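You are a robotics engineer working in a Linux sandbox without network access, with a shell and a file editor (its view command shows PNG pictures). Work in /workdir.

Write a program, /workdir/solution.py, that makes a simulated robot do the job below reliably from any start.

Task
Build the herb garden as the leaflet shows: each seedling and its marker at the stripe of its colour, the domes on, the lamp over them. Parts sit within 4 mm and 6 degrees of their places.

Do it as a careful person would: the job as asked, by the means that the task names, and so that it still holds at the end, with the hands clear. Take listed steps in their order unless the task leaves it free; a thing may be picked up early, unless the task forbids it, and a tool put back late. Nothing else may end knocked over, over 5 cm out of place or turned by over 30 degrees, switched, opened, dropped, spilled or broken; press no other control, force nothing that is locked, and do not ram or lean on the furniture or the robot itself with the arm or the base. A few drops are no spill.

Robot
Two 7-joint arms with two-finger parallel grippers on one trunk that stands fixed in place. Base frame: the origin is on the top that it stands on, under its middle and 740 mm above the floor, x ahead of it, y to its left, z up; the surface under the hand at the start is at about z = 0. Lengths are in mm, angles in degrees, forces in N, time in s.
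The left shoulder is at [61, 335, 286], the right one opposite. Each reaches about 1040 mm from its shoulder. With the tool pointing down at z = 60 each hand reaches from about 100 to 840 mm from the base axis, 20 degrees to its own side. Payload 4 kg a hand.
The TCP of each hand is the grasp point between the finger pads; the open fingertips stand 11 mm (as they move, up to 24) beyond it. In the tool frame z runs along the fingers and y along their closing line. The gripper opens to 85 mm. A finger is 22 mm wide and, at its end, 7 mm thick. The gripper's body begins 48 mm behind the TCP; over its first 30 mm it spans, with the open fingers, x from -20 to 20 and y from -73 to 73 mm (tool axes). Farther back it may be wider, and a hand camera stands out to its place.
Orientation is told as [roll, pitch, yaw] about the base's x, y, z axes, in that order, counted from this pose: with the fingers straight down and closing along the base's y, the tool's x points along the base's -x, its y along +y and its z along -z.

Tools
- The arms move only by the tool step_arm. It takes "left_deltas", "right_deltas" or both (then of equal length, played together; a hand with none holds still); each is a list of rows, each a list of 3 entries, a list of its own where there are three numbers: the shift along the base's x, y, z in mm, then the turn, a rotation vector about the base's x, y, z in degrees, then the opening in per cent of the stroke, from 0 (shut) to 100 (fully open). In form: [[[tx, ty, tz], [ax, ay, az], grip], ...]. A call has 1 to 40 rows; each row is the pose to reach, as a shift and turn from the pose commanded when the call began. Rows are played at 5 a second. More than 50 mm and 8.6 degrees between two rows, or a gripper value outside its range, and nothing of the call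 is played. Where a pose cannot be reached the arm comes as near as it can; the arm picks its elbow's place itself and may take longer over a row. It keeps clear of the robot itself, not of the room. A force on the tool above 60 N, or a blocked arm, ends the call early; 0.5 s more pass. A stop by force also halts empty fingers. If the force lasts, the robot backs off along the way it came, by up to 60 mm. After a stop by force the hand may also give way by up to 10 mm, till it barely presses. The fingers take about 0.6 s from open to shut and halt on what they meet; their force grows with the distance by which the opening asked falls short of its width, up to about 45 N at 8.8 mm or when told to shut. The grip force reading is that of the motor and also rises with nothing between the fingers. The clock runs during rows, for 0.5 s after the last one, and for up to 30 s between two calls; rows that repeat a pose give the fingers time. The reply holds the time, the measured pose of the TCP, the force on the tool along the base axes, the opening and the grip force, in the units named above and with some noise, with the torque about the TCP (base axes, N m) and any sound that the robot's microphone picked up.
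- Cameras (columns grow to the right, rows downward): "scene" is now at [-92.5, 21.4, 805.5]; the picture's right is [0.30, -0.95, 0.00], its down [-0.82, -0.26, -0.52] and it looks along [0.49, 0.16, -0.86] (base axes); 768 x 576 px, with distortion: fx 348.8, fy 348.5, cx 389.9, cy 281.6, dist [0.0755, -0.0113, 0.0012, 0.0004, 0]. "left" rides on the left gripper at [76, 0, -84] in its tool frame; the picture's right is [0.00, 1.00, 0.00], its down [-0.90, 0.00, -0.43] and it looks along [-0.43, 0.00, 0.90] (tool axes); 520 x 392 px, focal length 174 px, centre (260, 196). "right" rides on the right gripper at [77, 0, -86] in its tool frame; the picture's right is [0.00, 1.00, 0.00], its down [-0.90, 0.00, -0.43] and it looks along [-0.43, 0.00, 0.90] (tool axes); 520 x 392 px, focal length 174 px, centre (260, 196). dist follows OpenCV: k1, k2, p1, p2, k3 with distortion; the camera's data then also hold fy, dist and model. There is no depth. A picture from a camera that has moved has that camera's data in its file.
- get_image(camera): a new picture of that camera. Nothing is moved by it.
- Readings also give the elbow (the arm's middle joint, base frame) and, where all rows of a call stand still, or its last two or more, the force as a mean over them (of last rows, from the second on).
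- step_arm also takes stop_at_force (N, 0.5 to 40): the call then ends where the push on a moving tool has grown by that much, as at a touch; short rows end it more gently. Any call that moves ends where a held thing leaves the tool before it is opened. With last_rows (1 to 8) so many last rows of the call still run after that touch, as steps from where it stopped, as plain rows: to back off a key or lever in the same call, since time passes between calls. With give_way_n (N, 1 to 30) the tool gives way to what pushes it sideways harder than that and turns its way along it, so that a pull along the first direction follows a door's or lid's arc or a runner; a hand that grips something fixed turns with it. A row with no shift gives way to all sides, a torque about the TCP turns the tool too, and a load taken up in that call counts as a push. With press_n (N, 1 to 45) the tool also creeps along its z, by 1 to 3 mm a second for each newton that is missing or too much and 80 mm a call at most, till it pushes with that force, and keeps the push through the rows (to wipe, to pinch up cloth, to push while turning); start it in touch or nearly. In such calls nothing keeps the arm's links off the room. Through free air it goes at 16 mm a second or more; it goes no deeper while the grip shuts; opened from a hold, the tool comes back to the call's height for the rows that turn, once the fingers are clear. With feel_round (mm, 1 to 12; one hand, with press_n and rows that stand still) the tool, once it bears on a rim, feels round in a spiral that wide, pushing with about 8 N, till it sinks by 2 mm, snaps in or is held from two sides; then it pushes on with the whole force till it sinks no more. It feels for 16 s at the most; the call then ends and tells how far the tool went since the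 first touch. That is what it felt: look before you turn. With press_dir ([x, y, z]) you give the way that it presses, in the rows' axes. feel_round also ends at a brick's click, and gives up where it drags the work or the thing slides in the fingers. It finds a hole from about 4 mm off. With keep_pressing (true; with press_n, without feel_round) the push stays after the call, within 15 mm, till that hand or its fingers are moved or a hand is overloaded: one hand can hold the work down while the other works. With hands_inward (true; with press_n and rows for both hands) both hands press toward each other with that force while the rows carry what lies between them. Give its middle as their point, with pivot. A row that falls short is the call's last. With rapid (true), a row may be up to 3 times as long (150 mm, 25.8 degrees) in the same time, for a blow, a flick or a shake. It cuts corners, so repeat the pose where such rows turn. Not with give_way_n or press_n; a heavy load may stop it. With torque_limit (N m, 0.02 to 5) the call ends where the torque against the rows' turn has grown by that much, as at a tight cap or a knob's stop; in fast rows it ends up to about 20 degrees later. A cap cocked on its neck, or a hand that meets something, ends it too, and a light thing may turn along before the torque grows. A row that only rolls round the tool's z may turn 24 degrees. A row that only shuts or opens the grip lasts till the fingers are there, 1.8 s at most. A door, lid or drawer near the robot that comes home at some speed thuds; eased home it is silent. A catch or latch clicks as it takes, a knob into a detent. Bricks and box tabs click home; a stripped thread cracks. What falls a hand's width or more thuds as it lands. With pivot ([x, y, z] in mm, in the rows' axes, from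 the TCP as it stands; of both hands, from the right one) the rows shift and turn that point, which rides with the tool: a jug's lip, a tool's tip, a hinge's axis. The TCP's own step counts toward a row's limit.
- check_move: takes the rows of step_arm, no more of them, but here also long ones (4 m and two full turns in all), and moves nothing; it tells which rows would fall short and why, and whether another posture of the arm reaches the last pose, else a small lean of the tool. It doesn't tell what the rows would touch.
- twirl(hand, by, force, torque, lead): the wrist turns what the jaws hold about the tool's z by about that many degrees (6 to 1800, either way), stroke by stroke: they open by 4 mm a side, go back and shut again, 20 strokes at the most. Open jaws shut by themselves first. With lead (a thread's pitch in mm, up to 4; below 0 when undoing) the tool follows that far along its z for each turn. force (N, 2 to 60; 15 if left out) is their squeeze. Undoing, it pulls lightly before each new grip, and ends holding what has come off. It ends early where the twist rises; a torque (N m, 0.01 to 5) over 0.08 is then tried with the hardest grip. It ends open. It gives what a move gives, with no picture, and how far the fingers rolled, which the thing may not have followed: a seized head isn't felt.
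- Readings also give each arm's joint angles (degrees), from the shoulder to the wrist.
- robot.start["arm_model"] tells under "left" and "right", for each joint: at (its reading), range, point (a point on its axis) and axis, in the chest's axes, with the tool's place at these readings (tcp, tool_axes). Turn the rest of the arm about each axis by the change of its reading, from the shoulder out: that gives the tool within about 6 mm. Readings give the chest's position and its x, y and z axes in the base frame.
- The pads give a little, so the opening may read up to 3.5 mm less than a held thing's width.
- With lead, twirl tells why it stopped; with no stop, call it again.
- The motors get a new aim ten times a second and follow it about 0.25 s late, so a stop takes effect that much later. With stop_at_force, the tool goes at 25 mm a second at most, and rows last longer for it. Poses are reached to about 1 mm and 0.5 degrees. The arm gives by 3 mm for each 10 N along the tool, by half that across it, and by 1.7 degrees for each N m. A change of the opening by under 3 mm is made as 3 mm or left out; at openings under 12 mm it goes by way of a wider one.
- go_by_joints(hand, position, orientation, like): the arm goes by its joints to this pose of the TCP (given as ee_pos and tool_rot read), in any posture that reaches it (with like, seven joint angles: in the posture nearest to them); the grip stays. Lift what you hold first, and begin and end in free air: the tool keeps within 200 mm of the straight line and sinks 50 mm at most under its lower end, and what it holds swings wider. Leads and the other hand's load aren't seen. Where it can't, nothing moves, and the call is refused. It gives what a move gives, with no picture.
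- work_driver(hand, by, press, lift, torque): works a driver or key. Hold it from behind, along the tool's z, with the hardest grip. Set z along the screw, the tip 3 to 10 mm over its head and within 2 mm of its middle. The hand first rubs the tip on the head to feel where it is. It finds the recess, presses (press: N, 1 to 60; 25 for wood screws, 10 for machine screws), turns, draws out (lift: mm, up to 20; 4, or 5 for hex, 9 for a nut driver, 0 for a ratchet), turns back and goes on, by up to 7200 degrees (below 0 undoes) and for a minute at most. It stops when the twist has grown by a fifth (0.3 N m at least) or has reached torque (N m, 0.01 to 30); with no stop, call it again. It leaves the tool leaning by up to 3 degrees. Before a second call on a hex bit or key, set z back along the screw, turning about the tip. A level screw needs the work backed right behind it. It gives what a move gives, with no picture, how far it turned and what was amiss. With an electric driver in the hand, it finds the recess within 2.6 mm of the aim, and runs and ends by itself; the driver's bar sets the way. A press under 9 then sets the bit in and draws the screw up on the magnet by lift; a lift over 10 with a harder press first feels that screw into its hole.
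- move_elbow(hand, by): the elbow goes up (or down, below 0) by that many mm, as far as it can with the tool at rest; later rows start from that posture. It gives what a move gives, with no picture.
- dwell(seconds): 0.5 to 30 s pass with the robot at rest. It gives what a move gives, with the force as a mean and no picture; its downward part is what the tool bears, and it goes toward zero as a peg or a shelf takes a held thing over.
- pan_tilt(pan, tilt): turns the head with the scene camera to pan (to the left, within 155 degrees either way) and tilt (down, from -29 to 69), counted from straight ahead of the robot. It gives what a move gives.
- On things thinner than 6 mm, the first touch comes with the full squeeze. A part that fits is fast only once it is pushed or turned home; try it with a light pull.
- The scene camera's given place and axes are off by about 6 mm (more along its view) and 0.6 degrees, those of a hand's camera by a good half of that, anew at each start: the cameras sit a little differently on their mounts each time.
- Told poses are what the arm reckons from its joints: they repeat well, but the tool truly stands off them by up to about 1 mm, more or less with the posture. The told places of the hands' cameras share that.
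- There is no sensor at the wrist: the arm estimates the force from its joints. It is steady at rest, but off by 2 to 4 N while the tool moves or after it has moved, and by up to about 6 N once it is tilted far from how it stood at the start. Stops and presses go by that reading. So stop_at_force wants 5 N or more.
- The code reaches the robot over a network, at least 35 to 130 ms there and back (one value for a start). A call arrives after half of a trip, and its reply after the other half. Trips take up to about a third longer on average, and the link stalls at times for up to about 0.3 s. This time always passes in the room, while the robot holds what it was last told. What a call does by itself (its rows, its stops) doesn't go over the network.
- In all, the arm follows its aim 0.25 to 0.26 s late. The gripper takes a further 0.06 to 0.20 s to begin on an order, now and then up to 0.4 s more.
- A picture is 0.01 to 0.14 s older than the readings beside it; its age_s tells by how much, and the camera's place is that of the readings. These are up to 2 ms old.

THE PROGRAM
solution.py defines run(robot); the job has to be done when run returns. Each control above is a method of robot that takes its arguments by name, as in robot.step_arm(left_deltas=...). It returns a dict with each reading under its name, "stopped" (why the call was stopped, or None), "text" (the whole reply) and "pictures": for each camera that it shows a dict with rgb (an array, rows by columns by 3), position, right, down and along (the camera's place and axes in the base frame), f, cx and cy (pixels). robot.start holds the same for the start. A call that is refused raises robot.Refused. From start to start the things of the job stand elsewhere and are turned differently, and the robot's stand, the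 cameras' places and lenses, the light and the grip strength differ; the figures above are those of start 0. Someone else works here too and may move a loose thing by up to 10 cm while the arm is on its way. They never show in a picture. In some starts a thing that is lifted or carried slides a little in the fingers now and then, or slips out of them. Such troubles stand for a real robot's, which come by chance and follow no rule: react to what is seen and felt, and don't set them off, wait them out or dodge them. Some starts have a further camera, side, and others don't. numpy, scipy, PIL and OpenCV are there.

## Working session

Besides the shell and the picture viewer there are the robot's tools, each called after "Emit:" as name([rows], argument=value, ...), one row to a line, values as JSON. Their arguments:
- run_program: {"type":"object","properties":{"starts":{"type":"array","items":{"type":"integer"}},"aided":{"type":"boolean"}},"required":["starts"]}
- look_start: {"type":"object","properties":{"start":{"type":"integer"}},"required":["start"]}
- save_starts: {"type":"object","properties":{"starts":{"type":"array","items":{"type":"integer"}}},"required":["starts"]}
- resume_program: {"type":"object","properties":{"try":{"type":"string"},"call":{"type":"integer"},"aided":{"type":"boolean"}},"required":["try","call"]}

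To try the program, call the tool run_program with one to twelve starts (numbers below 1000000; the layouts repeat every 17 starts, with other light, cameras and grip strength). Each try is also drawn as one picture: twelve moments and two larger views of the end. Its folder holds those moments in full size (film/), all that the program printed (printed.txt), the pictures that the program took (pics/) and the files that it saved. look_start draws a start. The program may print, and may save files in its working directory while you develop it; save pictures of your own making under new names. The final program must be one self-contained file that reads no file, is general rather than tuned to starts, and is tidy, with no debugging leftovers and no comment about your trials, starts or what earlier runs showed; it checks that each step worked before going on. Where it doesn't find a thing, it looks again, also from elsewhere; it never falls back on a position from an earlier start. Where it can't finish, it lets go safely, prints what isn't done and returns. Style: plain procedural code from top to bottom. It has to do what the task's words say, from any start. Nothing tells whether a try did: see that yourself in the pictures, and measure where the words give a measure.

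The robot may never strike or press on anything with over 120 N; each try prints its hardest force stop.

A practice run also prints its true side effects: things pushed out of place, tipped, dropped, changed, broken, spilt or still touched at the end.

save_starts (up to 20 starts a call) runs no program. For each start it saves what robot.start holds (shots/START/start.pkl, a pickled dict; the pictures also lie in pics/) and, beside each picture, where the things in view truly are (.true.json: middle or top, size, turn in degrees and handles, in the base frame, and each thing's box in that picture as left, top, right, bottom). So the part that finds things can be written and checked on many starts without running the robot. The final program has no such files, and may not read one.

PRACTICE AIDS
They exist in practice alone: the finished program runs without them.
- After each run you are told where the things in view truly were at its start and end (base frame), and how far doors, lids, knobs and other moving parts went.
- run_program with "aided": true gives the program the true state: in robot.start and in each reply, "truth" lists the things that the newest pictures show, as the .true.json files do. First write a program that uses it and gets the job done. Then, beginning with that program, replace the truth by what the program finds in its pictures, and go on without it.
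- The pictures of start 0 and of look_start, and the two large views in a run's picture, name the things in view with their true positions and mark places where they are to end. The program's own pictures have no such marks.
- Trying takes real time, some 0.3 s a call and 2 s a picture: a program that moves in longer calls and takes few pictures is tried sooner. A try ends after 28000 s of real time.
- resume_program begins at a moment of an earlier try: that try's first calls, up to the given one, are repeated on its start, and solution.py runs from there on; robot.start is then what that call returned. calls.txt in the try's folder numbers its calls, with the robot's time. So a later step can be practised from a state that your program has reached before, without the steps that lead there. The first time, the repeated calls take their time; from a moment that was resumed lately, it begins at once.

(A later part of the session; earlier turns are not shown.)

Emit:
run_program(starts=[46,47,48,49,50,51,52,53,54,55,56,57])

```text
start 46: the program ran to its end; ended at 651 s after 364 calls; force stops 0; side effects: none; picture: runs/021_start46/film.png
truly, at the start (base frame, mm): herb garden tank middle [338.0, 203.0, 31.0], turned -85.0 degrees; water level float middle [174.0, 228.0, 37.0], turned 156.0 degrees; planting deck middle [229.0, 565.0, 11.0], turned 22.0 degrees; wick pot middle [106.0, 55.0, 26.0], turned 151.0 degrees; basil seedling middle [275.0, -113.0, 40.0], turned -151.0 degrees; basil marker middle [508.0, 379.0, 33.0], turned -79.0 degrees; seedling dome middle [501.0, 28.0, 30.0], turned -56.0 degrees; wick pot middle [359.0, -271.0, 26.0], turned -92.0 degrees; thyme seedling middle [405.0, -94.0, 40.0], turned 138.0 degrees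; thyme marker middle [487.0, 481.0, 33.0], turned -79.0 degrees; seedling dome middle [522.0, -65.0, 30.0], turned 114.0 degrees; wick pot middle [251.0, -270.0, 26.0], turned 22.0 degrees; chives seedling middle [349.0, 8.0, 40.0], turned -107.0 degrees; chives marker middle [498.0, 430.0, 33.0], turned -79.0 degrees; seedling dome middle [532.0, -245.0, 30.0], turned 167.0 degrees; lamp post middle [477.0, 530.0, 101.0], turned -79.0 degrees
truly, at the end (base frame, mm): herb garden tank middle [337.0, 206.0, 31.0], turned -86.0 degrees; water level float middle [370.0, 89.0, 45.0], turned 129.0 degrees; planting deck middle [324.0, 206.0, 63.0], turned -86.0 degrees; wick pot middle [342.0, 127.0, 46.0], turned 152.0 degrees; basil seedling middle [330.0, 287.0, 64.0], turned -97.0 degrees; basil marker middle [276.0, 282.0, 61.0], turned -85.0 degrees; seedling dome middle [335.0, 208.0, 91.0], turned -49.0 degrees; wick pot middle [336.0, 207.0, 46.0], turned -44.0 degrees; thyme seedling middle [336.0, 207.0, 64.0], turned 168.0 degrees; thyme marker middle [283.0, 203.0, 61.0], turned -85.0 degrees; seedling dome middle [330.0, 287.0, 91.0], turned 147.0 degrees; wick pot middle [330.0, 287.0, 46.0], turned 162.0 degrees; chives seedling middle [342.0, 127.0, 64.0], turned -89.0 degrees; chives marker middle [288.0, 122.0, 61.0], turned -85.0 degrees; seedling dome middle [342.0, 127.0, 91.0], turned -147.0 degrees; lamp post middle [397.0, 211.0, 115.0], turned -86.0 degrees
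The herb garden is built.
== end t 651 wall 1453

start 47: the program ran to its end; ended at 669 s after 376 calls; force stops 0; side effects: none; picture: runs/021_start47/film.png
truly, at the start (base frame, mm): herb garden tank middle [296.0, 95.0, 31.0], turned -96.0 degrees; water level float middle [613.0, 478.0, 37.0], turned 8.0 degrees; planting deck middle [296.0, 477.0, 11.0], turned -113.0 degrees; wick pot middle [153.0, -240.0, 26.0], turned 14.0 degrees; basil seedling middle [335.0, -211.0, 40.0], turned 84.0 degrees; basil marker middle [480.0, 292.0, 33.0], turned -84.0 degrees; seedling dome middle [463.0, -121.0, 30.0], turned 73.0 degrees; wick pot middle [314.0, -123.0, 26.0], turned -56.0 degrees; thyme seedling middle [424.0, -265.0, 40.0], turned -67.0 degrees; thyme marker middle [469.0, 395.0, 33.0], turned -84.0 degrees; seedling dome middle [570.0, -249.0, 30.0], turned -82.0 degrees; wick pot middle [518.0, -403.0, 26.0], turned 24.0 degrees; chives seedling middle [489.0, -42.0, 40.0], turned 69.0 degrees; chives marker middle [475.0, 344.0, 33.0], turned -84.0 degrees; seedling dome middle [345.0, -398.0, 30.0], turned -139.0 degrees; lamp post middle [464.0, 445.0, 101.0], turned -84.0 degrees
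truly, at the end (base frame, mm): herb garden tank middle [296.0, 95.0, 31.0], turned -96.0 degrees; water level float middle [306.0, -26.0, 45.0], turned -60.0 degrees; planting deck middle [283.0, 97.0, 63.0], turned -96.0 degrees; wick pot middle [295.0, 95.0, 46.0], turned 13.0 degrees; basil seedling middle [305.0, 174.0, 64.0], turned 127.0 degrees; basil marker middle [251.0, 180.0, 61.0], turned -96.0 degrees; seedling dome middle [305.0, 175.0, 91.0], turned 88.0 degrees; wick pot middle [305.0, 175.0, 46.0], turned -20.0 degrees; thyme seedling middle [296.0, 95.0, 64.0], turned -19.0 degrees; thyme marker middle [242.0, 101.0, 61.0], turned -96.0 degrees; seedling dome middle [295.0, 96.0, 91.0], turned -35.0 degrees; wick pot middle [287.0, 16.0, 46.0], turned 89.0 degrees; chives seedling middle [287.0, 16.0, 64.0], turned 95.0 degrees; chives marker middle [233.0, 21.0, 61.0], turned -96.0 degrees; seedling dome middle [287.0, 17.0, 91.0], turned -68.0 degrees; lamp post middle [356.0, 88.0, 115.0], turned -96.0 degrees
The herb garden is built.
== end t 669 wall 1439

start 48: the program ran to its end; ended at 643 s after 352 calls; force stops 0; side effects: none; picture: runs/021_start48/film.png
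truly, at the start (base frame, mm): herb garden tank middle [291.0, -133.0, 31.0], turned -89.0 degrees; water level float middle [86.0, 178.0, 37.0], turned -119.0 degrees; planting deck middle [263.0, 180.0, 11.0], turned -90.0 degrees; wick pot middle [99.0, -41.0, 26.0], turned 23.0 degrees; basil seedling middle [237.0, -380.0, 40.0], turned -12.0 degrees; basil marker middle [405.0, 168.0, 33.0], turned -105.0 degrees; seedling dome middle [424.0, -275.0, 30.0], turned 106.0 degrees; wick pot middle [626.0, -463.0, 26.0], turned -158.0 degrees; thyme seedling middle [307.0, -419.0, 40.0], turned -145.0 degrees; thyme marker middle [432.0, 268.0, 33.0], turned -105.0 degrees; seedling dome middle [456.0, -377.0, 30.0], turned -83.0 degrees; wick pot middle [78.0, -185.0, 26.0], turned -78.0 degrees; chives seedling middle [320.0, -347.0, 40.0], turned 131.0 degrees; chives marker middle [418.0, 218.0, 33.0], turned -105.0 degrees; seedling dome middle [372.0, -562.0, 30.0], turned 39.0 degrees; lamp post middle [445.0, 317.0, 101.0], turned -105.0 degrees
truly, at the end (base frame, mm): herb garden tank middle [291.0, -133.0, 31.0], turned -89.0 degrees; water level float middle [317.0, -251.0, 45.0], turned -169.0 degrees; planting deck middle [278.0, -133.0, 63.0], turned -89.0 degrees; wick pot middle [290.0, -133.0, 46.0], turned 32.0 degrees; basil seedling middle [289.0, -53.0, 64.0], turned 50.0 degrees; basil marker middle [235.0, -54.0, 61.0], turned -89.0 degrees; seedling dome middle [289.0, -52.0, 91.0], turned 143.0 degrees; wick pot middle [292.0, -212.0, 46.0], turned 141.0 degrees; thyme seedling middle [290.0, -133.0, 64.0], turned -82.0 degrees; thyme marker middle [236.0, -134.0, 61.0], turned -89.0 degrees; seedling dome middle [291.0, -133.0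, 91.0], turned -44.0 degrees; wick pot middle [289.0, -53.0, 46.0], turned -52.0 degrees; chives seedling middle [291.0, -212.0, 64.0], turned 150.0 degrees; chives marker middle [237.0, -214.0, 61.0], turned -89.0 degrees; seedling dome middle [292.0, -212.0, 91.0], turned 100.0 degrees; lamp post middle [351.0, -132.0, 115.0], turned -179.0 degrees
The herb garden is built.
== end t 643 wall 1381

start 49: the program ran to its end; ended at 677 s after 355 calls; force stops 0; side effects: none; picture: runs/021_start49/film.png
truly, at the start (base frame, mm): herb garden tank middle [308.0, 84.0, 31.0], turned -93.0 degrees; water level float middle [556.0, 310.0, 37.0], turned -122.0 degrees; planting deck middle [204.0, 404.0, 11.0], turned 82.0 degrees; wick pot middle [165.0, -383.0, 26.0], turned 33.0 degrees; basil seedling middle [243.0, -223.0, 40.0], turned 17.0 degrees; basil marker middle [402.0, 332.0, 33.0], turned -105.0 degrees; seedling dome middle [513.0, -75.0, 30.0], turned -69.0 degrees; wick pot middle [96.0, -16.0, 26.0], turned 171.0 degrees; thyme seedling middle [337.0, -270.0, 40.0], turned 137.0 degrees; thyme marker middle [428.0, 433.0, 33.0], turned -105.0 degrees; seedling dome middle [353.0, -154.0, 30.0], turned 38.0 degrees; wick pot middle [351.0, -371.0, 26.0], turned 161.0 degrees; chives seedling middle [433.0, -54.0, 40.0], turned -85.0 degrees; chives marker middle [415.0, 382.0, 33.0], turned -105.0 degrees; seedling dome middle [481.0, -276.0, 30.0], turned -14.0 degrees; lamp post middle [440.0, 481.0, 101.0], turned -105.0 degrees
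truly, at the end (base frame, mm): herb garden tank middle [308.0, 85.0, 31.0], turned -93.0 degrees; water level float middle [326.0, -34.0, 45.0], turned -180.0 degrees; planting deck middle [296.0, 86.0, 63.0], turned -93.0 degrees; wick pot middle [308.0, 86.0, 46.0], turned 4.0 degrees; basil seedling middle [312.0, 165.0, 64.0], turned 51.0 degrees; basil marker middle [258.0, 168.0, 61.0], turned -93.0 degrees; seedling dome middle [307.0, 86.0, 91.0], turned -49.0 degrees; wick pot middle [303.0, 6.0, 46.0], turned 140.0 degrees; thyme seedling middle [308.0, 86.0, 64.0], turned -172.0 degrees; thyme marker middle [253.0, 87.0, 61.0], turned -93.0 degrees; seedling dome middle [311.0, 166.0, 91.0], turned 60.0 degrees; wick pot middle [311.0, 166.0, 46.0], turned -129.0 degrees; chives seedling middle [304.0, 6.0, 64.0], turned -64.0 degrees; chives marker middle [250.0, 8.0, 61.0], turned -93.0 degrees; seedling dome middle [303.0, 6.0, 91.0], turned 30.0 degrees; lamp post middle [368.0, 82.0, 115.0], turned 177.0 degrees
The herb garden is built.
== end t 677 wall 1413

start 50: the program ran to its end; ended at 306 s after 109 calls; force stops 0; side effects: none; picture: runs/021_start50/film.png
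truly, at the start (base frame, mm): herb garden tank middle [290.0, -194.0, 31.0], turned -80.0 degrees; water level float middle [531.0, 8.0, 37.0], turned 80.0 degrees; planting deck middle [211.0, 118.0, 11.0], turned -45.0 degrees; wick pot middle [248.0, -436.0, 26.0], turned 5.0 degrees; basil seedling middle [341.0, -515.0, 40.0], turned -31.0 degrees; basil marker middle [452.0, 72.0, 33.0], turned -89.0 degrees; seedling dome middle [535.0, -374.0, 30.0], turned -99.0 degrees; wick pot middle [598.0, -509.0, 26.0], turned -147.0 degrees; thyme seedling middle [497.0, -612.0, 40.0], turned -77.0 degrees; thyme marker middle [450.0, 176.0, 33.0], turned -89.0 degrees; seedling dome middle [482.0, -539.0, 30.0], turned -92.0 degrees; wick pot middle [200.0, -572.0, 26.0], turned -31.0 degrees; chives seedling middle [446.0, -383.0, 40.0], turned 107.0 degrees; chives marker middle [451.0, 124.0, 33.0], turned -89.0 degrees; seedling dome middle [574.0, -682.0, 30.0], turned 97.0 degrees; lamp post middle [449.0, 226.0, 101.0], turned -89.0 degrees
truly, at the end (base frame, mm): herb garden tank middle [290.0, -193.0, 31.0], turned -80.0 degrees; water level float middle [336.0, -305.0, 46.0], turned 54.0 degrees; planting deck middle [281.0, -194.0, 45.0], turned -80.0 degrees; wick pot middle [248.0, -436.0, 26.0], turned 5.0 degrees; basil seedling middle [341.0, -515.0, 40.0], turned -31.0 degrees; basil marker middle [452.0, 72.0, 33.0], turned -89.0 degrees; seedling dome middle [535.0, -374.0, 30.0], turned -99.0 degrees; wick pot middle [282.0, -113.0, 39.0], turned -80.0 degrees; thyme seedling middle [497.0, -612.0, 40.0], turned -77.0 degrees; thyme marker middle [450.0, 176.0, 33.0], turned -89.0 degrees; seedling dome middle [482.0, -539.0, 30.0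], turned -92.0 degrees; wick pot middle [200.0, -572.0, 26.0], turned -31.0 degrees; chives seedling middle [446.0, -383.0, 40.0], turned 107.0 degrees; chives marker middle [451.0, 124.0, 33.0], turned -89.0 degrees; seedling dome middle [574.0, -682.0, 30.0], turned 97.0 degrees; lamp post middle [449.0, 226.0, 101.0], turned -89.0 degrees
pot 1: it does not sit right
pot 1: no hand can take it to its place
pot 1: no hand can take it to its place
pot 1: no hand can take it to its place
pot 1: no hand can take it to its place
pot 1: no hand can take it to its place
The herb garden is not finished: not done: pot 1, pot 2, pot 3, basil seedling, thyme seedling, chives seedling, basil marker, thyme marker, chives marker, dome 1, dome 2, dome 3, post, lamp
== end t 306 wall 1348

start 51: the program ran to its end; ended at 772 s after 336 calls; force stops 0; side effects: none; picture: runs/021_start51/film.png
truly, at the start (base frame, mm): herb garden tank middle [329.0, 195.0, 31.0], turned -85.0 degrees; water level float middle [375.0, 372.0, 37.0], turned 75.0 degrees; planting deck middle [162.0, 507.0, 11.0], turned 168.0 degrees; wick pot middle [335.0, -16.0, 26.0], turned -165.0 degrees; basil seedling middle [281.0, -123.0, 40.0], turned -97.0 degrees; basil marker middle [475.0, 458.0, 33.0], turned -99.0 degrees; seedling dome middle [500.0, 11.0, 30.0], turned 72.0 degrees; wick pot middle [154.0, -2.0, 26.0], turned -74.0 degrees; thyme seedling middle [372.0, -147.0, 40.0], turned -106.0 degrees; thyme marker middle [490.0, 561.0, 33.0], turned -99.0 degrees; seedling dome middle [464.0, -124.0, 30.0], turned 57.0 degrees; wick pot middle [310.0, -288.0, 26.0], turned 147.0 degrees; chives seedling middle [405.0, -19.0, 40.0], turned 175.0 degrees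; chives marker middle [483.0, 510.0, 33.0], turned -99.0 degrees; seedling dome middle [575.0, -165.0, 30.0], turned 86.0 degrees; lamp post middle [498.0, 610.0, 101.0], turned -99.0 degrees
truly, at the end (base frame, mm): herb garden tank middle [329.0, 195.0, 31.0], turned -85.0 degrees; water level float middle [362.0, 79.0, 45.0], turned 23.0 degrees; planting deck middle [314.0, 193.0, 40.0], turned -85.0 degrees; wick pot middle [328.0, 194.0, 37.0], turned -142.0 degrees; basil seedling middle [281.0, -123.0, 40.0], turned -97.0 degrees; basil marker middle [475.0, 458.0, 33.0], turned -99.0 degrees; seedling dome middle [500.0, 11.0, 30.0], turned 72.0 degrees; wick pot middle [321.0, 275.0, 38.0], turned 5.0 degrees; thyme seedling middle [372.0, -147.0, 40.0], turned -106.0 degrees; thyme marker middle [490.0, 561.0, 33.0], turned -99.0 degrees; seedling dome middle [464.0, -124.0, 30.0], turned 57.0 degrees; wick pot middle [334.0, 112.0, 35.0], turned 111.0 degrees; chives seedling middle [405.0, -19.0, 40.0], turned 175.0 degrees; chives marker middle [483.0, 510.0, 33.0], turned -99.0 degrees; seedling dome middle [575.0, -165.0, 30.0], turned 86.0 degrees; lamp post middle [498.0, 610.0, 101.0], turned -99.0 degrees
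pot 1: it does not go into its place
pot 3: it does not go into its place
pot 3: it does not sit right
pot 3: no hand can take it to its place
pot 3: no hand can take it to its place
pot 3: no hand can take it to its place
pot 3: no hand can take it to its place
The herb garden is not finished: not done: pot 3, basil seedling, thyme seedling, chives seedling, basil marker, thyme marker, chives marker, dome 1, dome 2, dome 3, post, lamp
== end t 772 wall 2432

start 52: the program ran to its end; ended at 648 s after 355 calls; force stops 0; side effects: none; picture: runs/021_start52/film.png
truly, at the start (base frame, mm): herb garden tank middle [264.0, -56.0, 31.0], turned -104.0 degrees; water level float middle [487.0, 355.0, 37.0], turned 94.0 degrees; planting deck middle [200.0, 274.0, 11.0], turned -96.0 degrees; wick pot middle [215.0, -367.0, 26.0], turned -67.0 degrees; basil seedling middle [285.0, -283.0, 40.0], turned -118.0 degrees; basil marker middle [353.0, 212.0, 33.0], turned -117.0 degrees; seedling dome middle [456.0, -214.0, 30.0], turned -97.0 degrees; wick pot middle [586.0, -346.0, 26.0], turned 109.0 degrees; thyme seedling middle [328.0, -396.0, 40.0], turned -28.0 degrees; thyme marker middle [401.0, 305.0, 33.0], turned -117.0 degrees; seedling dome middle [438.0, -328.0, 30.0], turned -83.0 degrees; wick pot middle [554.0, -464.0, 26.0], turned 124.0 degrees; chives seedling middle [353.0, -274.0, 40.0], turned -18.0 degrees; chives marker middle [377.0, 259.0, 33.0], turned -117.0 degrees; seedling dome middle [312.0, -522.0, 30.0], turned -121.0 degrees; lamp post middle [423.0, 349.0, 101.0], turned -117.0 degrees
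truly, at the end (base frame, mm): herb garden tank middle [264.0, -56.0, 31.0], turned -104.0 degrees; water level float middle [256.0, -177.0, 45.0], turned -64.0 degrees; planting deck middle [251.0, -52.0, 63.0], turned -104.0 degrees; wick pot middle [283.0, 22.0, 46.0], turned -62.0 degrees; basil seedling middle [283.0, 22.0, 64.0], turned -96.0 degrees; basil marker middle [230.0, 35.0, 61.0], turned -104.0 degrees; seedling dome middle [263.0, -55.0, 91.0], turned -50.0 degrees; wick pot middle [243.0, -133.0, 46.0], turned 156.0 degrees; thyme seedling middle [263.0, -55.0, 64.0], turned 41.0 degrees; thyme marker middle [210.0, -42.0, 61.0], turned -104.0 degrees; seedling dome middle [283.0, 23.0, 91.0], turned -21.0 degrees; wick pot middle [263.0, -55.0, 46.0], turned -161.0 degrees; chives seedling middle [242.0, -133.0, 64.0], turned 18.0 degrees; chives marker middle [191.0, -120.0, 61.0], turned -104.0 degrees; seedling dome middle [243.0, -132.0, 91.0], turned -34.0 degrees; lamp post middle [322.0, -71.0, 115.0], turned 166.0 degrees
dome 2: it is no longer where it was
The herb garden is built.
== end t 648 wall 1442

start 53: the program ran to its end; ended at 714 s after 362 calls; force stops 0; side effects: none; picture: runs/021_start53/film.png
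truly, at the start (base frame, mm): herb garden tank middle [190.0, 157.0, 31.0], turned 169.0 degrees; water level float middle [313.0, 22.0, 37.0], turned -166.0 degrees; planting deck middle [144.0, 460.0, 11.0], turned 6.0 degrees; wick pot middle [202.0, -428.0, 26.0], turned -103.0 degrees; basil seedling middle [353.0, -194.0, 40.0], turned -103.0 degrees; basil marker middle [494.0, 345.0, 33.0], turned -118.0 degrees; seedling dome middle [365.0, -100.0, 30.0], turned -72.0 degrees; wick pot middle [216.0, -86.0, 26.0], turned 147.0 degrees; thyme seedling middle [194.0, -211.0, 40.0], turned -118.0 degrees; thyme marker middle [543.0, 436.0, 33.0], turned -118.0 degrees; seedling dome middle [551.0, -216.0, 30.0], turned -108.0 degrees; wick pot middle [516.0, -415.0, 26.0], turned 127.0 degrees; chives seedling middle [119.0, -2.0, 40.0], turned 159.0 degrees; chives marker middle [518.0, 390.0, 33.0], turned -118.0 degrees; seedling dome middle [425.0, -313.0, 30.0], turned 169.0 degrees; lamp post middle [567.0, 480.0, 101.0], turned -118.0 degrees
truly, at the end (base frame, mm): herb garden tank middle [192.0, 158.0, 31.0], turned 168.0 degrees; water level float middle [72.0, 158.0, 45.0], turned -127.0 degrees; planting deck middle [195.0, 170.0, 63.0], turned 168.0 degrees; wick pot middle [114.0, 176.0, 46.0], turned -105.0 degrees; basil seedling middle [270.0, 142.0, 64.0], turned -58.0 degrees; basil marker middle [282.0, 195.0, 61.0], turned -12.0 degrees; seedling dome middle [114.0, 175.0, 91.0], turned -13.0 degrees; wick pot middle [271.0, 142.0, 46.0], turned -180.0 degrees; thyme seedling middle [192.0, 158.0, 64.0], turned 172.0 degrees; thyme marker middle [204.0, 211.0, 61.0], turned -12.0 degrees; seedling dome middle [270.0, 143.0,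 91.0], turned -50.0 degrees; wick pot middle [192.0, 159.0, 46.0], turned -148.0 degrees; chives seedling middle [115.0, 176.0, 64.0], turned -143.0 degrees; chives marker middle [126.0, 227.0, 61.0], turned -12.0 degrees; seedling dome middle [192.0, 159.0, 91.0], turned -120.0 degrees; lamp post middle [179.0, 99.0, 115.0], turned 168.0 degrees
lamp: it does not sit right
lamp: no hand can take it to its place
lamp: no hand can take it to its place
lamp: no hand can take it to its place
lamp: no hand can take it to its place
lamp: no hand can take it to its place
The herb garden is not finished: not done: lamp
== end t 714 wall 1739

start 54: the program ran to its end; ended at 674 s after 377 calls; force stops 0; side effects: none; picture: runs/021_start54/film.png
truly, at the start (base frame, mm): herb garden tank middle [300.0, -220.0, 31.0], turned 67.0 degrees; water level float middle [480.0, -36.0, 37.0], turned -169.0 degrees; planting deck middle [240.0, 153.0, 11.0], turned -34.0 degrees; wick pot middle [212.0, -455.0, 26.0], turned 44.0 degrees; basil seedling middle [305.0, -490.0, 40.0], turned -180.0 degrees; basil marker middle [446.0, 44.0, 33.0], turned -104.0 degrees; seedling dome middle [480.0, -408.0, 30.0], turned 62.0 degrees; wick pot middle [251.0, -576.0, 26.0], turned -155.0 degrees; thyme seedling middle [390.0, -583.0, 40.0], turned 53.0 degrees; thyme marker middle [471.0, 145.0, 33.0], turned -104.0 degrees; seedling dome middle [535.0, -552.0, 30.0], turned 32.0 degrees; wick pot middle [275.0, -707.0, 26.0], turned 101.0 degrees; chives seedling middle [316.0, -429.0, 40.0], turned -16.0 degrees; chives marker middle [459.0, 95.0, 33.0], turned -104.0 degrees; seedling dome middle [519.0, -715.0, 30.0], turned -163.0 degrees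; lamp post middle [484.0, 194.0, 101.0], turned -104.0 degrees
truly, at the end (base frame, mm): herb garden tank middle [300.0, -220.0, 31.0], turned 67.0 degrees; water level float middle [324.0, -102.0, 45.0], turned -157.0 degrees; planting deck middle [311.0, -226.0, 63.0], turned 67.0 degrees; wick pot middle [299.0, -221.0, 46.0], turned 111.0 degrees; basil seedling middle [268.0, -295.0, 64.0], turned -143.0 degrees; basil marker middle [319.0, -316.0, 61.0], turned 67.0 degrees; seedling dome middle [269.0, -294.0, 91.0], turned 133.0 degrees; wick pot middle [269.0, -295.0, 46.0], turned -94.0 degrees; thyme seedling middle [300.0, -222.0, 64.0], turned 115.0 degrees; thyme marker middle [350.0, -242.0, 61.0], turned 67.0 degrees; seedling dome middle [300.0, -221.0, 91.0], turned 86.0 degrees; wick pot middle [332.0, -147.0, 46.0], turned -161.0 degrees; chives seedling middle [333.0, -147.0, 64.0], turned 38.0 degrees; chives marker middle [382.0, -169.0, 61.0], turned -113.0 degrees; seedling dome middle [332.0, -147.0, 91.0], turned -83.0 degrees; lamp post middle [244.0, -196.0, 115.0], turned 157.0 degrees
lamp: it does not sit right
The herb garden is built.
== end t 674 wall 1432

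start 55: the program ran to its end; ended at 642 s after 351 calls; force stops 0; side effects: none; picture: runs/021_start55/film.png
truly, at the start (base frame, mm): herb garden tank middle [327.0, -23.0, 31.0], turned -90.0 degrees; water level float middle [159.0, 59.0, 37.0], turned -168.0 degrees; planting deck middle [301.0, 350.0, 11.0], turned 109.0 degrees; wick pot middle [184.0, -118.0, 26.0], turned -97.0 degrees; basil seedling middle [371.0, -363.0, 40.0], turned 142.0 degrees; basil marker middle [511.0, 150.0, 33.0], turned -88.0 degrees; seedling dome middle [490.0, -263.0, 30.0], turned -100.0 degrees; wick pot middle [270.0, -287.0, 26.0], turned -116.0 degrees; thyme seedling middle [287.0, -550.0, 40.0], turned 92.0 degrees; thyme marker middle [507.0, 254.0, 33.0], turned -88.0 degrees; seedling dome middle [651.0, -350.0, 30.0], turned 3.0 degrees; wick pot middle [306.0, -461.0, 26.0], turned 48.0 degrees; chives seedling middle [389.0, -211.0, 40.0], turned 180.0 degrees; chives marker middle [509.0, 202.0, 33.0], turned -88.0 degrees; seedling dome middle [594.0, -457.0, 30.0], turned -10.0 degrees; lamp post middle [505.0, 304.0, 101.0], turned -88.0 degrees
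truly, at the end (base frame, mm): herb garden tank middle [327.0, -23.0, 31.0], turned -90.0 degrees; water level float middle [351.0, -141.0, 45.0], turned 144.0 degrees; planting deck middle [314.0, -23.0, 63.0], turned -90.0 degrees; wick pot middle [327.0, -23.0, 46.0], turned -73.0 degrees; basil seedling middle [326.0, 57.0, 64.0], turned -158.0 degrees; basil marker middle [272.0, 57.0, 61.0], turned -90.0 degrees; seedling dome middle [327.0, 58.0, 91.0], turned -48.0 degrees; wick pot middle [326.0, 57.0, 46.0], turned -82.0 degrees; thyme seedling middle [326.0, -23.0, 64.0], turned -175.0 degrees; thyme marker middle [272.0, -24.0, 61.0], turned -90.0 degrees; seedling dome middle [327.0, -103.0, 91.0], turned 45.0 degrees; wick pot middle [327.0, -103.0, 46.0], turned 120.0 degrees; chives seedling middle [327.0, -103.0, 64.0], turned -153.0 degrees; chives marker middle [272.0, -104.0, 61.0], turned -90.0 degrees; seedling dome middle [326.0, -23.0, 91.0], turned 54.0 degrees; lamp post middle [387.0, -23.0, 115.0], turned -90.0 degrees
The herb garden is built.
== end t 642 wall 1378

start 56: the program ran to its end; ended at 684 s after 350 calls; force stops 0; side effects: none; picture: runs/021_start56/film.png
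truly, at the start (base frame, mm): herb garden tank middle [237.0, -30.0, 31.0], turned -82.0 degrees; water level float middle [-13.0, 177.0, 37.0], turned -41.0 degrees; planting deck middle [198.0, 281.0, 11.0], turned -92.0 degrees; wick pot middle [360.0, -471.0, 26.0], turned -127.0 degrees; basil seedling middle [211.0, -227.0, 40.0], turned -107.0 degrees; basil marker middle [313.0, 238.0, 33.0], turned -94.0 degrees; seedling dome middle [356.0, -232.0, 30.0], turned 110.0 degrees; wick pot middle [23.0, -427.0, 26.0], turned 83.0 degrees; thyme seedling middle [259.0, -378.0, 40.0], turned 79.0 degrees; thyme marker middle [321.0, 342.0, 33.0], turned -94.0 degrees; seedling dome middle [348.0, -330.0, 30.0], turned -95.0 degrees; wick pot middle [50.0, -204.0, 26.0], turned -77.0 degrees; chives seedling middle [231.0, -310.0, 40.0], turned -53.0 degrees; chives marker middle [317.0, 290.0, 33.0], turned -94.0 degrees; seedling dome middle [472.0, -373.0, 30.0], turned 19.0 degrees; lamp post middle [324.0, 392.0, 101.0], turned -94.0 degrees
truly, at the end (base frame, mm): herb garden tank middle [237.0, -30.0, 31.0], turned -82.0 degrees; water level float middle [278.0, -143.0, 45.0], turned -83.0 degrees; planting deck middle [224.0, -31.0, 63.0], turned -82.0 degrees; wick pot middle [236.0, -29.0, 46.0], turned -46.0 degrees; basil seedling middle [224.0, 49.0, 64.0], turned -89.0 degrees; basil marker middle [171.0, 41.0, 61.0], turned -82.0 degrees; seedling dome middle [224.0, 49.0, 91.0], turned 154.0 degrees; wick pot middle [247.0, -109.0, 46.0], turned 120.0 degrees; thyme seedling middle [236.0, -29.0, 64.0], turned 136.0 degrees; thyme marker middle [183.0, -38.0, 61.0], turned -82.0 degrees; seedling dome middle [247.0, -108.0, 91.0], turned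 -55.0 degrees; wick pot middle [224.0, 49.0, 46.0], turned -158.0 degrees; chives seedling middle [247.0, -109.0, 64.0], turned 0.0 degrees; chives marker middle [194.0, -117.0, 61.0], turned -82.0 degrees; seedling dome middle [236.0, -29.0, 91.0], turned 80.0 degrees; lamp post middle [297.0, -21.0, 115.0], turned -172.0 degrees
The herb garden is built.
== end t 684 wall 1449

start 57: the program ran to its end; ended at 653 s after 361 calls; force stops 0; side effects: none; picture: runs/021_start57/film.png
truly, at the start (base frame, mm): herb garden tank middle [345.0, -223.0, 31.0], turned -89.0 degrees; water level float middle [403.0, -14.0, 37.0], turned 151.0 degrees; planting deck middle [195.0, 86.0, 11.0], turned -105.0 degrees; wick pot middle [174.0, -367.0, 26.0], turned 75.0 degrees; basil seedling middle [206.0, -533.0, 40.0], turned 116.0 degrees; basil marker middle [503.0, 22.0, 33.0], turned -79.0 degrees; seedling dome middle [504.0, -333.0, 30.0], turned -100.0 degrees; wick pot middle [458.0, -541.0, 26.0], turned 153.0 degrees; thyme seedling middle [432.0, -652.0, 40.0], turned -64.0 degrees; thyme marker middle [482.0, 124.0, 33.0], turned -79.0 degrees; seedling dome middle [362.0, -524.0, 30.0], turned -71.0 degrees; wick pot middle [357.0, -653.0, 26.0], turned 9.0 degrees; chives seedling middle [344.0, -422.0, 40.0], turned -169.0 degrees; chives marker middle [492.0, 73.0, 33.0], turned -79.0 degrees; seedling dome middle [528.0, -682.0, 30.0], turned -153.0 degrees; lamp post middle [472.0, 173.0, 101.0], turned -79.0 degrees
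truly, at the end (base frame, mm): herb garden tank middle [345.0, -222.0, 31.0], turned -89.0 degrees; water level float middle [370.0, -340.0, 45.0], turned 112.0 degrees; planting deck middle [332.0, -222.0, 63.0], turned -89.0 degrees; wick pot middle [344.0, -221.0, 46.0], turned 109.0 degrees; basil seedling middle [343.0, -141.0, 64.0], turned -163.0 degrees; basil marker middle [289.0, -143.0, 61.0], turned 91.0 degrees; seedling dome middle [343.0, -142.0, 91.0], turned -69.0 degrees; wick pot middle [344.0, -142.0, 46.0], turned -149.0 degrees; thyme seedling middle [344.0, -222.0, 64.0], turned 3.0 degrees; thyme marker middle [290.0, -221.0, 61.0], turned 91.0 degrees; seedling dome middle [345.0, -301.0, 91.0], turned -40.0 degrees; wick pot middle [345.0, -302.0, 46.0], turned 63.0 degrees; chives seedling middle [345.0, -303.0, 64.0], turned -143.0 degrees; chives marker middle [291.0, -301.0, 61.0], turned 91.0 degrees; seedling dome middle [344.0, -221.0, 91.0], turned -99.0 degrees; lamp post middle [405.0, -222.0, 115.0], turned -89.0 degrees
deck: it is no longer where it was
The herb garden is built.
== end t 653 wall 1410
```

```bash
cd /workdir && cat tmp/hook.py | head -120; for s in 50 51; do echo "#### $s"; grep -E "^==|depth|grasp|held|^[a-zA-Z]" runs/021_start$s/log.txt | cut -c1-170 | head -40; done
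```

```text
# ======== development hook
import pickle, time, base64, zlib, traceback
import builtins
def print(*a):
    with open('log.txt', 'a') as f: builtins.print(*a, file=f)
    t = str(a[0])
    if not t.startswith((' ', '==')) or t.startswith('== end'): builtins.print(' '.join(map(str, a))[-260:])
LOG = dict(calls=0, t0=time.time(), pics=0, truth=None)
def snap_state():
    return dict(state={k: (np.packbits(v) if k in ('free', 'bare') else v) for k, v in state.items() if k not in ('robot', 'clutter', 'reply')},
                reply={k: v for k, v in state['reply'].items() if k not in ('pictures', 'truth')},
                parts={n: {k: v for k, v in p.items() if k not in ('sightings', 'model')} for n, p in parts.items()})
def load_state(d):
    state.update({k: (np.unpackbits(v)[:len(GRID)].astype(bool) if k in ('free', 'bare') else v) for k, v in d['state'].items()}, clutter=None, reply=d['reply'])
    parts.clear()
    for n, p in d['parts'].items(): parts[n] = dict(p, model=MODELS[n.rstrip(' 123')])
class Spy:
    def __init__(s, robot): s.r = robot; s.start = robot.start; s.Refused = robot.Refused
    def __getattr__(s, m):
        def f(**k):
            r = getattr(s.r, m)(**k); LOG['calls'] += 1
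            if m == 'get_image':
                LOG['pic'] = r['pictures'][k['camera']]; LOG['truth'] = r.get('truth')
                pickle.dump(dict(snap_state(), hand=k['camera'], pic=LOG['pic'], truth=LOG['truth']), open(f"v_{LOG['calls']:04d}.pkl", 'wb'))
                print(f"  #{LOG['calls']} picture {k['camera']}")
            elif m != 'check_move':
                h = k.get('hand') or ('left' if 'left_deltas' in k else 'right')
                print(f"  #{LOG['calls']} {m[:4]} {h[0]} t{r['t']:.0f} n{len(k.get(h + '_deltas', []))} {r[h + '_ee_pos']} {r[h + '_tool_rot']} F{r[h + '_wrist_force']} w{r[h + '_grip_width']} f{r[h + '_gripper_force']} q{np.round(r[h + '_joint angles']).astype(int).tolist()} {(r['stopped'] or '')[:110]}")
            return r
        return f
def logged(fn, show):
    def g(*a, **k):
        t = time.time(); r = fn(*a, **k); show(r, time.time() - t, *a, **k); return r
    return g
def _rec(r, dt, view, name, spread):
    d = difference(parts[name]['pose'], r['pose'])
    print(f"    rec {name} sp{spread[0]} m{r['merit']:.2f} s{r['support']:.2f} n{r['count']:.0f} d{d.round(1).tolist()}")
recognise = logged(recognise, _rec)
def measure_load(view, f=measure_load):
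    h = view['hand']; n = load(h); a = parts[n]['hold']; sup = []
    def spy(*k, f=fit):
        r = f(*k); sup.append(round(r['support'], 2)); return r
    g = globals(); keep = g['fit']; g['fit'] = spy
    try: return f(view)
    finally: g['fit'] = keep; print(f"    held {n} {np.array(sup).tolist()} d{difference(a, held(h)).round(1).tolist()}" + (' SLID' if parts[n]['hold'] is not a else ''))
def plan_move(name, host, seat, f=plan_move):
    t = time.time(); r = h, g, w, stop, via = f(name, host, seat); c = choose_grasp(name, parts[name]['pose'], parts[stop]['pose'] @ via)
    print(f"    grasp {name} c{c[0]:.0f} {h} {to_polar(h, parts[name]['pose'] @ g).round().astype(int).tolist()} at {g[:3, 3].round().astype(int).tolist()} {time.time() - t:.1f}s" + ('' if stop == host else f" VIA {stop} {via[:3, 3].round().tolist()} {bearing(via[:, 0]):.0f} tilt {tilt(via):.0f}"))
    return r
def press_down(hand, host, seat, f=press_down):
    r = f(hand, host, seat); print('   depth 0', difference(parts[host]['pose'] @ seat, parts[load(hand)]['pose']).round(1), r); return r
def inspect(steps, f=inspect):
    print('== inspect call', LOG['calls']); r = f(steps); RESUME and RESUME['done'].clear(); return r
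calibrate = logged(calibrate, lambda r, dt, v: print('    mounts', [difference(np.eye(4), state['mount'][h]).round(2).tolist() for h in HANDS], {n: (p['pose'][:2, 3].round(1).tolist(), round(float(bearing(p['pose'][:, 0])), 1), len(p.get('sightings', []))) for n, p in parts.items()}))
_install, _run, _survey = install, run, survey
def install(name, host, seat):
    if RESUME and name in RESUME['done']: return True
    print(f"== {name} call {LOG['calls']} t {state['reply']['t']:.0f} wall {time.time() - LOG['t0']:.0f}")
    pickle.dump(dict(snap_state(), done=list(LOG['done']), herbs=LOG['herbs'], calls=LOG['calls']), open(f"s_{name.replace(' ', '_')}.pkl", 'wb'))
    ok = _install(name, host, seat); LOG['done'].append(name)
    return ok
def survey():
    if RESUME:
        reply = state['reply']; load_state(RESUME); state.setdefault('aim', {}); take_readings(reply); LOG['done'] = list(RESUME['done']); LOG['herbs'] = RESUME['herbs']; LOG['calls'] = RESUME['calls']
    else:
        LOG['done'] = []; LOG['herbs'] = _survey()
    return LOG['herbs']
def begin(robot, _begin=begin):
    if RESUME:
        state.update(robot=robot, reply=robot.start); return
    _begin(robot)
def run(robot):
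    try: _run(Spy(robot))
    except Exception: print(traceback.format_exc())
    print(f"== end t {state['reply']['t']:.0f} wall {time.time() - LOG['t0']:.0f}")
#### 50
== float call 40 t 113 wall 279
    grasp float c4 right [36, 580, 85, -131, 0, 0] at [0, 0, 84] 2.0s
    held float [0.91, 0.9, 0.91] d[0.4, 0.1, -0.0, -0.0, 0.3, 0.0]
    held float [0.89, 0.92, 0.92] d[0.1, 0.0, 0.4, -0.0, -0.4, -0.0]
   depth 0 [ 0.4  0.1  0.2 -0.  -0.   0.1] True
== deck call 58 t 149 wall 376
    grasp deck c9 left [-44, 297, 35, -91, -15, 0] at [40, -31, 34] 0.7s
    held deck [0.81, 0.81, 0.81] d[-0.7, 0.1, 0.0, 0.2, 0.1, -0.0]
    held deck [0.8, 0.8, 0.81] d[-0.6, 0.1, 0.2, 0.2, 0.1, -0.0]
   depth 0 [-1.1  0.4  1.9  0.1 -0.  -0.1] True
== pot 1 call 83 t 190 wall 484
    grasp pot 1 c4 right [-18, 567, 64, 128, 0, 0] at [0, 0, 64] 1.0s
    held pot 1 [0.86, 0.86, 0.86] d[0.2, -0.1, -0.3, 0.1, 0.2, 0.0]
    held pot 1 [0.86, 0.86, 0.86] d[0.1, -0.1, -0.2, 0.1, 0.3, 0.0]
   depth 0 [ 0.1  0.1 -2.7 -0.  -0.1  0. ] True
pot 1: it does not sit right
pot 1: no hand can take it to its place
pot 1: no hand can take it to its place
pot 1: no hand can take it to its place
pot 1: no hand can take it to its place
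pot 1: no hand can take it to its place
The herb garden is not finished: not done: pot 1, pot 2, pot 3, basil seedling, thyme seedling, chives seedling, basil marker, thyme marker, chives marker, dome 1, dome 2
== end t 306 wall 1348
#### 51
== float call 38 t 112 wall 282
    grasp float c1 left [8, 318, 84, -54, 0, 0] at [0, 0, 84] 0.7s
    held float [0.88, 0.91, 0.9] d[-0.1, 0.3, 0.5, -0.1, -0.3, -0.0]
    held float [0.93, 0.95, 0.95] d[-0.0, 0.2, 0.4, -0.1, -0.4, -0.0]
   depth 0 [-0.3 -0.6  0.6 -0.  -0.   0. ] True
== deck call 61 t 166 wall 413
    grasp deck c24 left [74, 312, 34, 4, 15, 0] at [40, -37, 34] 4.1s
    held deck [0.51, 0.96, 0.97] d[4.1, -0.4, 4.9, 0.8, 7.3, -0.1] SLID
    held deck [0.96, 0.96, 0.96] d[-0.0, -0.0, -0.1, 0.0, 0.0, 0.0]
   depth 0 [-1.  -0.8  3.2 -0.7 -0.  -0.1] True
== pot 1 call 88 t 221 wall 573
    grasp pot 1 c5 left [-61, 364, 66, -110, -15, 0] at [2, 0, 66] 2.4s
    held pot 1 [0.93, 0.93, 0.92] d[0.5, -0.2, 0.3, 0.1, -0.3, 0.0]
    held pot 1 [0.94, 0.94, 0.94] d[0.6, -0.2, 0.5, 0.0, -0.1, 0.0]
   depth 0 [ 0.3 -1.2  4.1 -0.3 -0.4  0. ] True
    held pot 1 [0.92, 0.91, 0.89] d[-0.6, -0.3, -0.6, 0.2, -1.5, 0.1]
   depth 0 [ 0.   0.8  5.3  0.   0.  -0. ] True
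    held pot 1 [0.92, 0.92, 0.92] d[-1.1, -0.3, -0.8, 0.1, -2.3, 0.1]
   depth 0 [-0.2 -0.4  5.5  0.1  0.1 -0. ] True
    held pot 1 [0.94, 0.94, 0.91] d[-1.1, -0.3, -1.2, 0.1, -2.4, 0.1]
   depth 0 [-0.2  0.6  6.2  0.2  0.   0. ] True
    held pot 1 [0.95, 0.96, 0.92] d[-1.1, -0.3, -1.2, 0.1, -2.3, 0.1]
   depth 0 [-0.2 -0.7  6.1 -0.4  0.  -0. ] True
    held pot 1 [0.95, 0.94, 0.92] d[-1.5, -0.3, -1.2, 0.1, -2.8, 0.0]
   depth 0 [ 0.  -0.   6.1 -0.  -0.3 -0.1] True
    held pot 1 [0.94, 0.94, 0.91] d[-1.0, -0.3, -1.5, 0.1, -2.4, 0.0]
   depth 0 [-0.3 -0.   6.5  0.2  0.   0.1] True
    held pot 1 [0.95, 0.95, 0.91] d[-0.9, -0.3, -1.5, 0.1, -2.2, 0.0]
   depth 0 [-0.6  0.2  6.5 -0.   0.1 -0.1] True
    held pot 1 [0.94, 0.93, 0.95] d[-1.0, -0.3, -1.5, 0.1, -2.3, 0.0]
   depth 0 [-0.  -0.1  6.3 -0.1  0.1  0.1] True
    held pot 1 [0.94, 0.94, 0.94] d[-0.8, -0.3, -1.5, 0.1, -2.1, 0.1]
   depth 0 [ 0.6 -0.3  6.5  0.  -0.3  0.1] True
    held pot 1 [0.96, 0.97, 0.96] d[-1.3, -0.4, -1.4, 0.1, -2.5, 0.0]
   depth 0 [ 0.6  0.3  6.6  0.2 -0.1 -0.4] True
    held pot 1 [0.93, 0.95, 0.94] d[-1.0, -0.3, -1.4, 0.1, -2.2, 0.0]
   depth 0 [-0.6 -0.3  6.2 -0.2 -0.1  0.2] True
pot 1: it does not go into its place
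    held pot 1 [0.92, 0.92, 0.92] d[-1.1, -0.4, -1.7, 0.1, -2.5, 0.0]
    held pot 1 [0.94, 0.95, 0.95] d[-1.0, -0.4, -1.7, 0.1, -2.5, 0.0]
```

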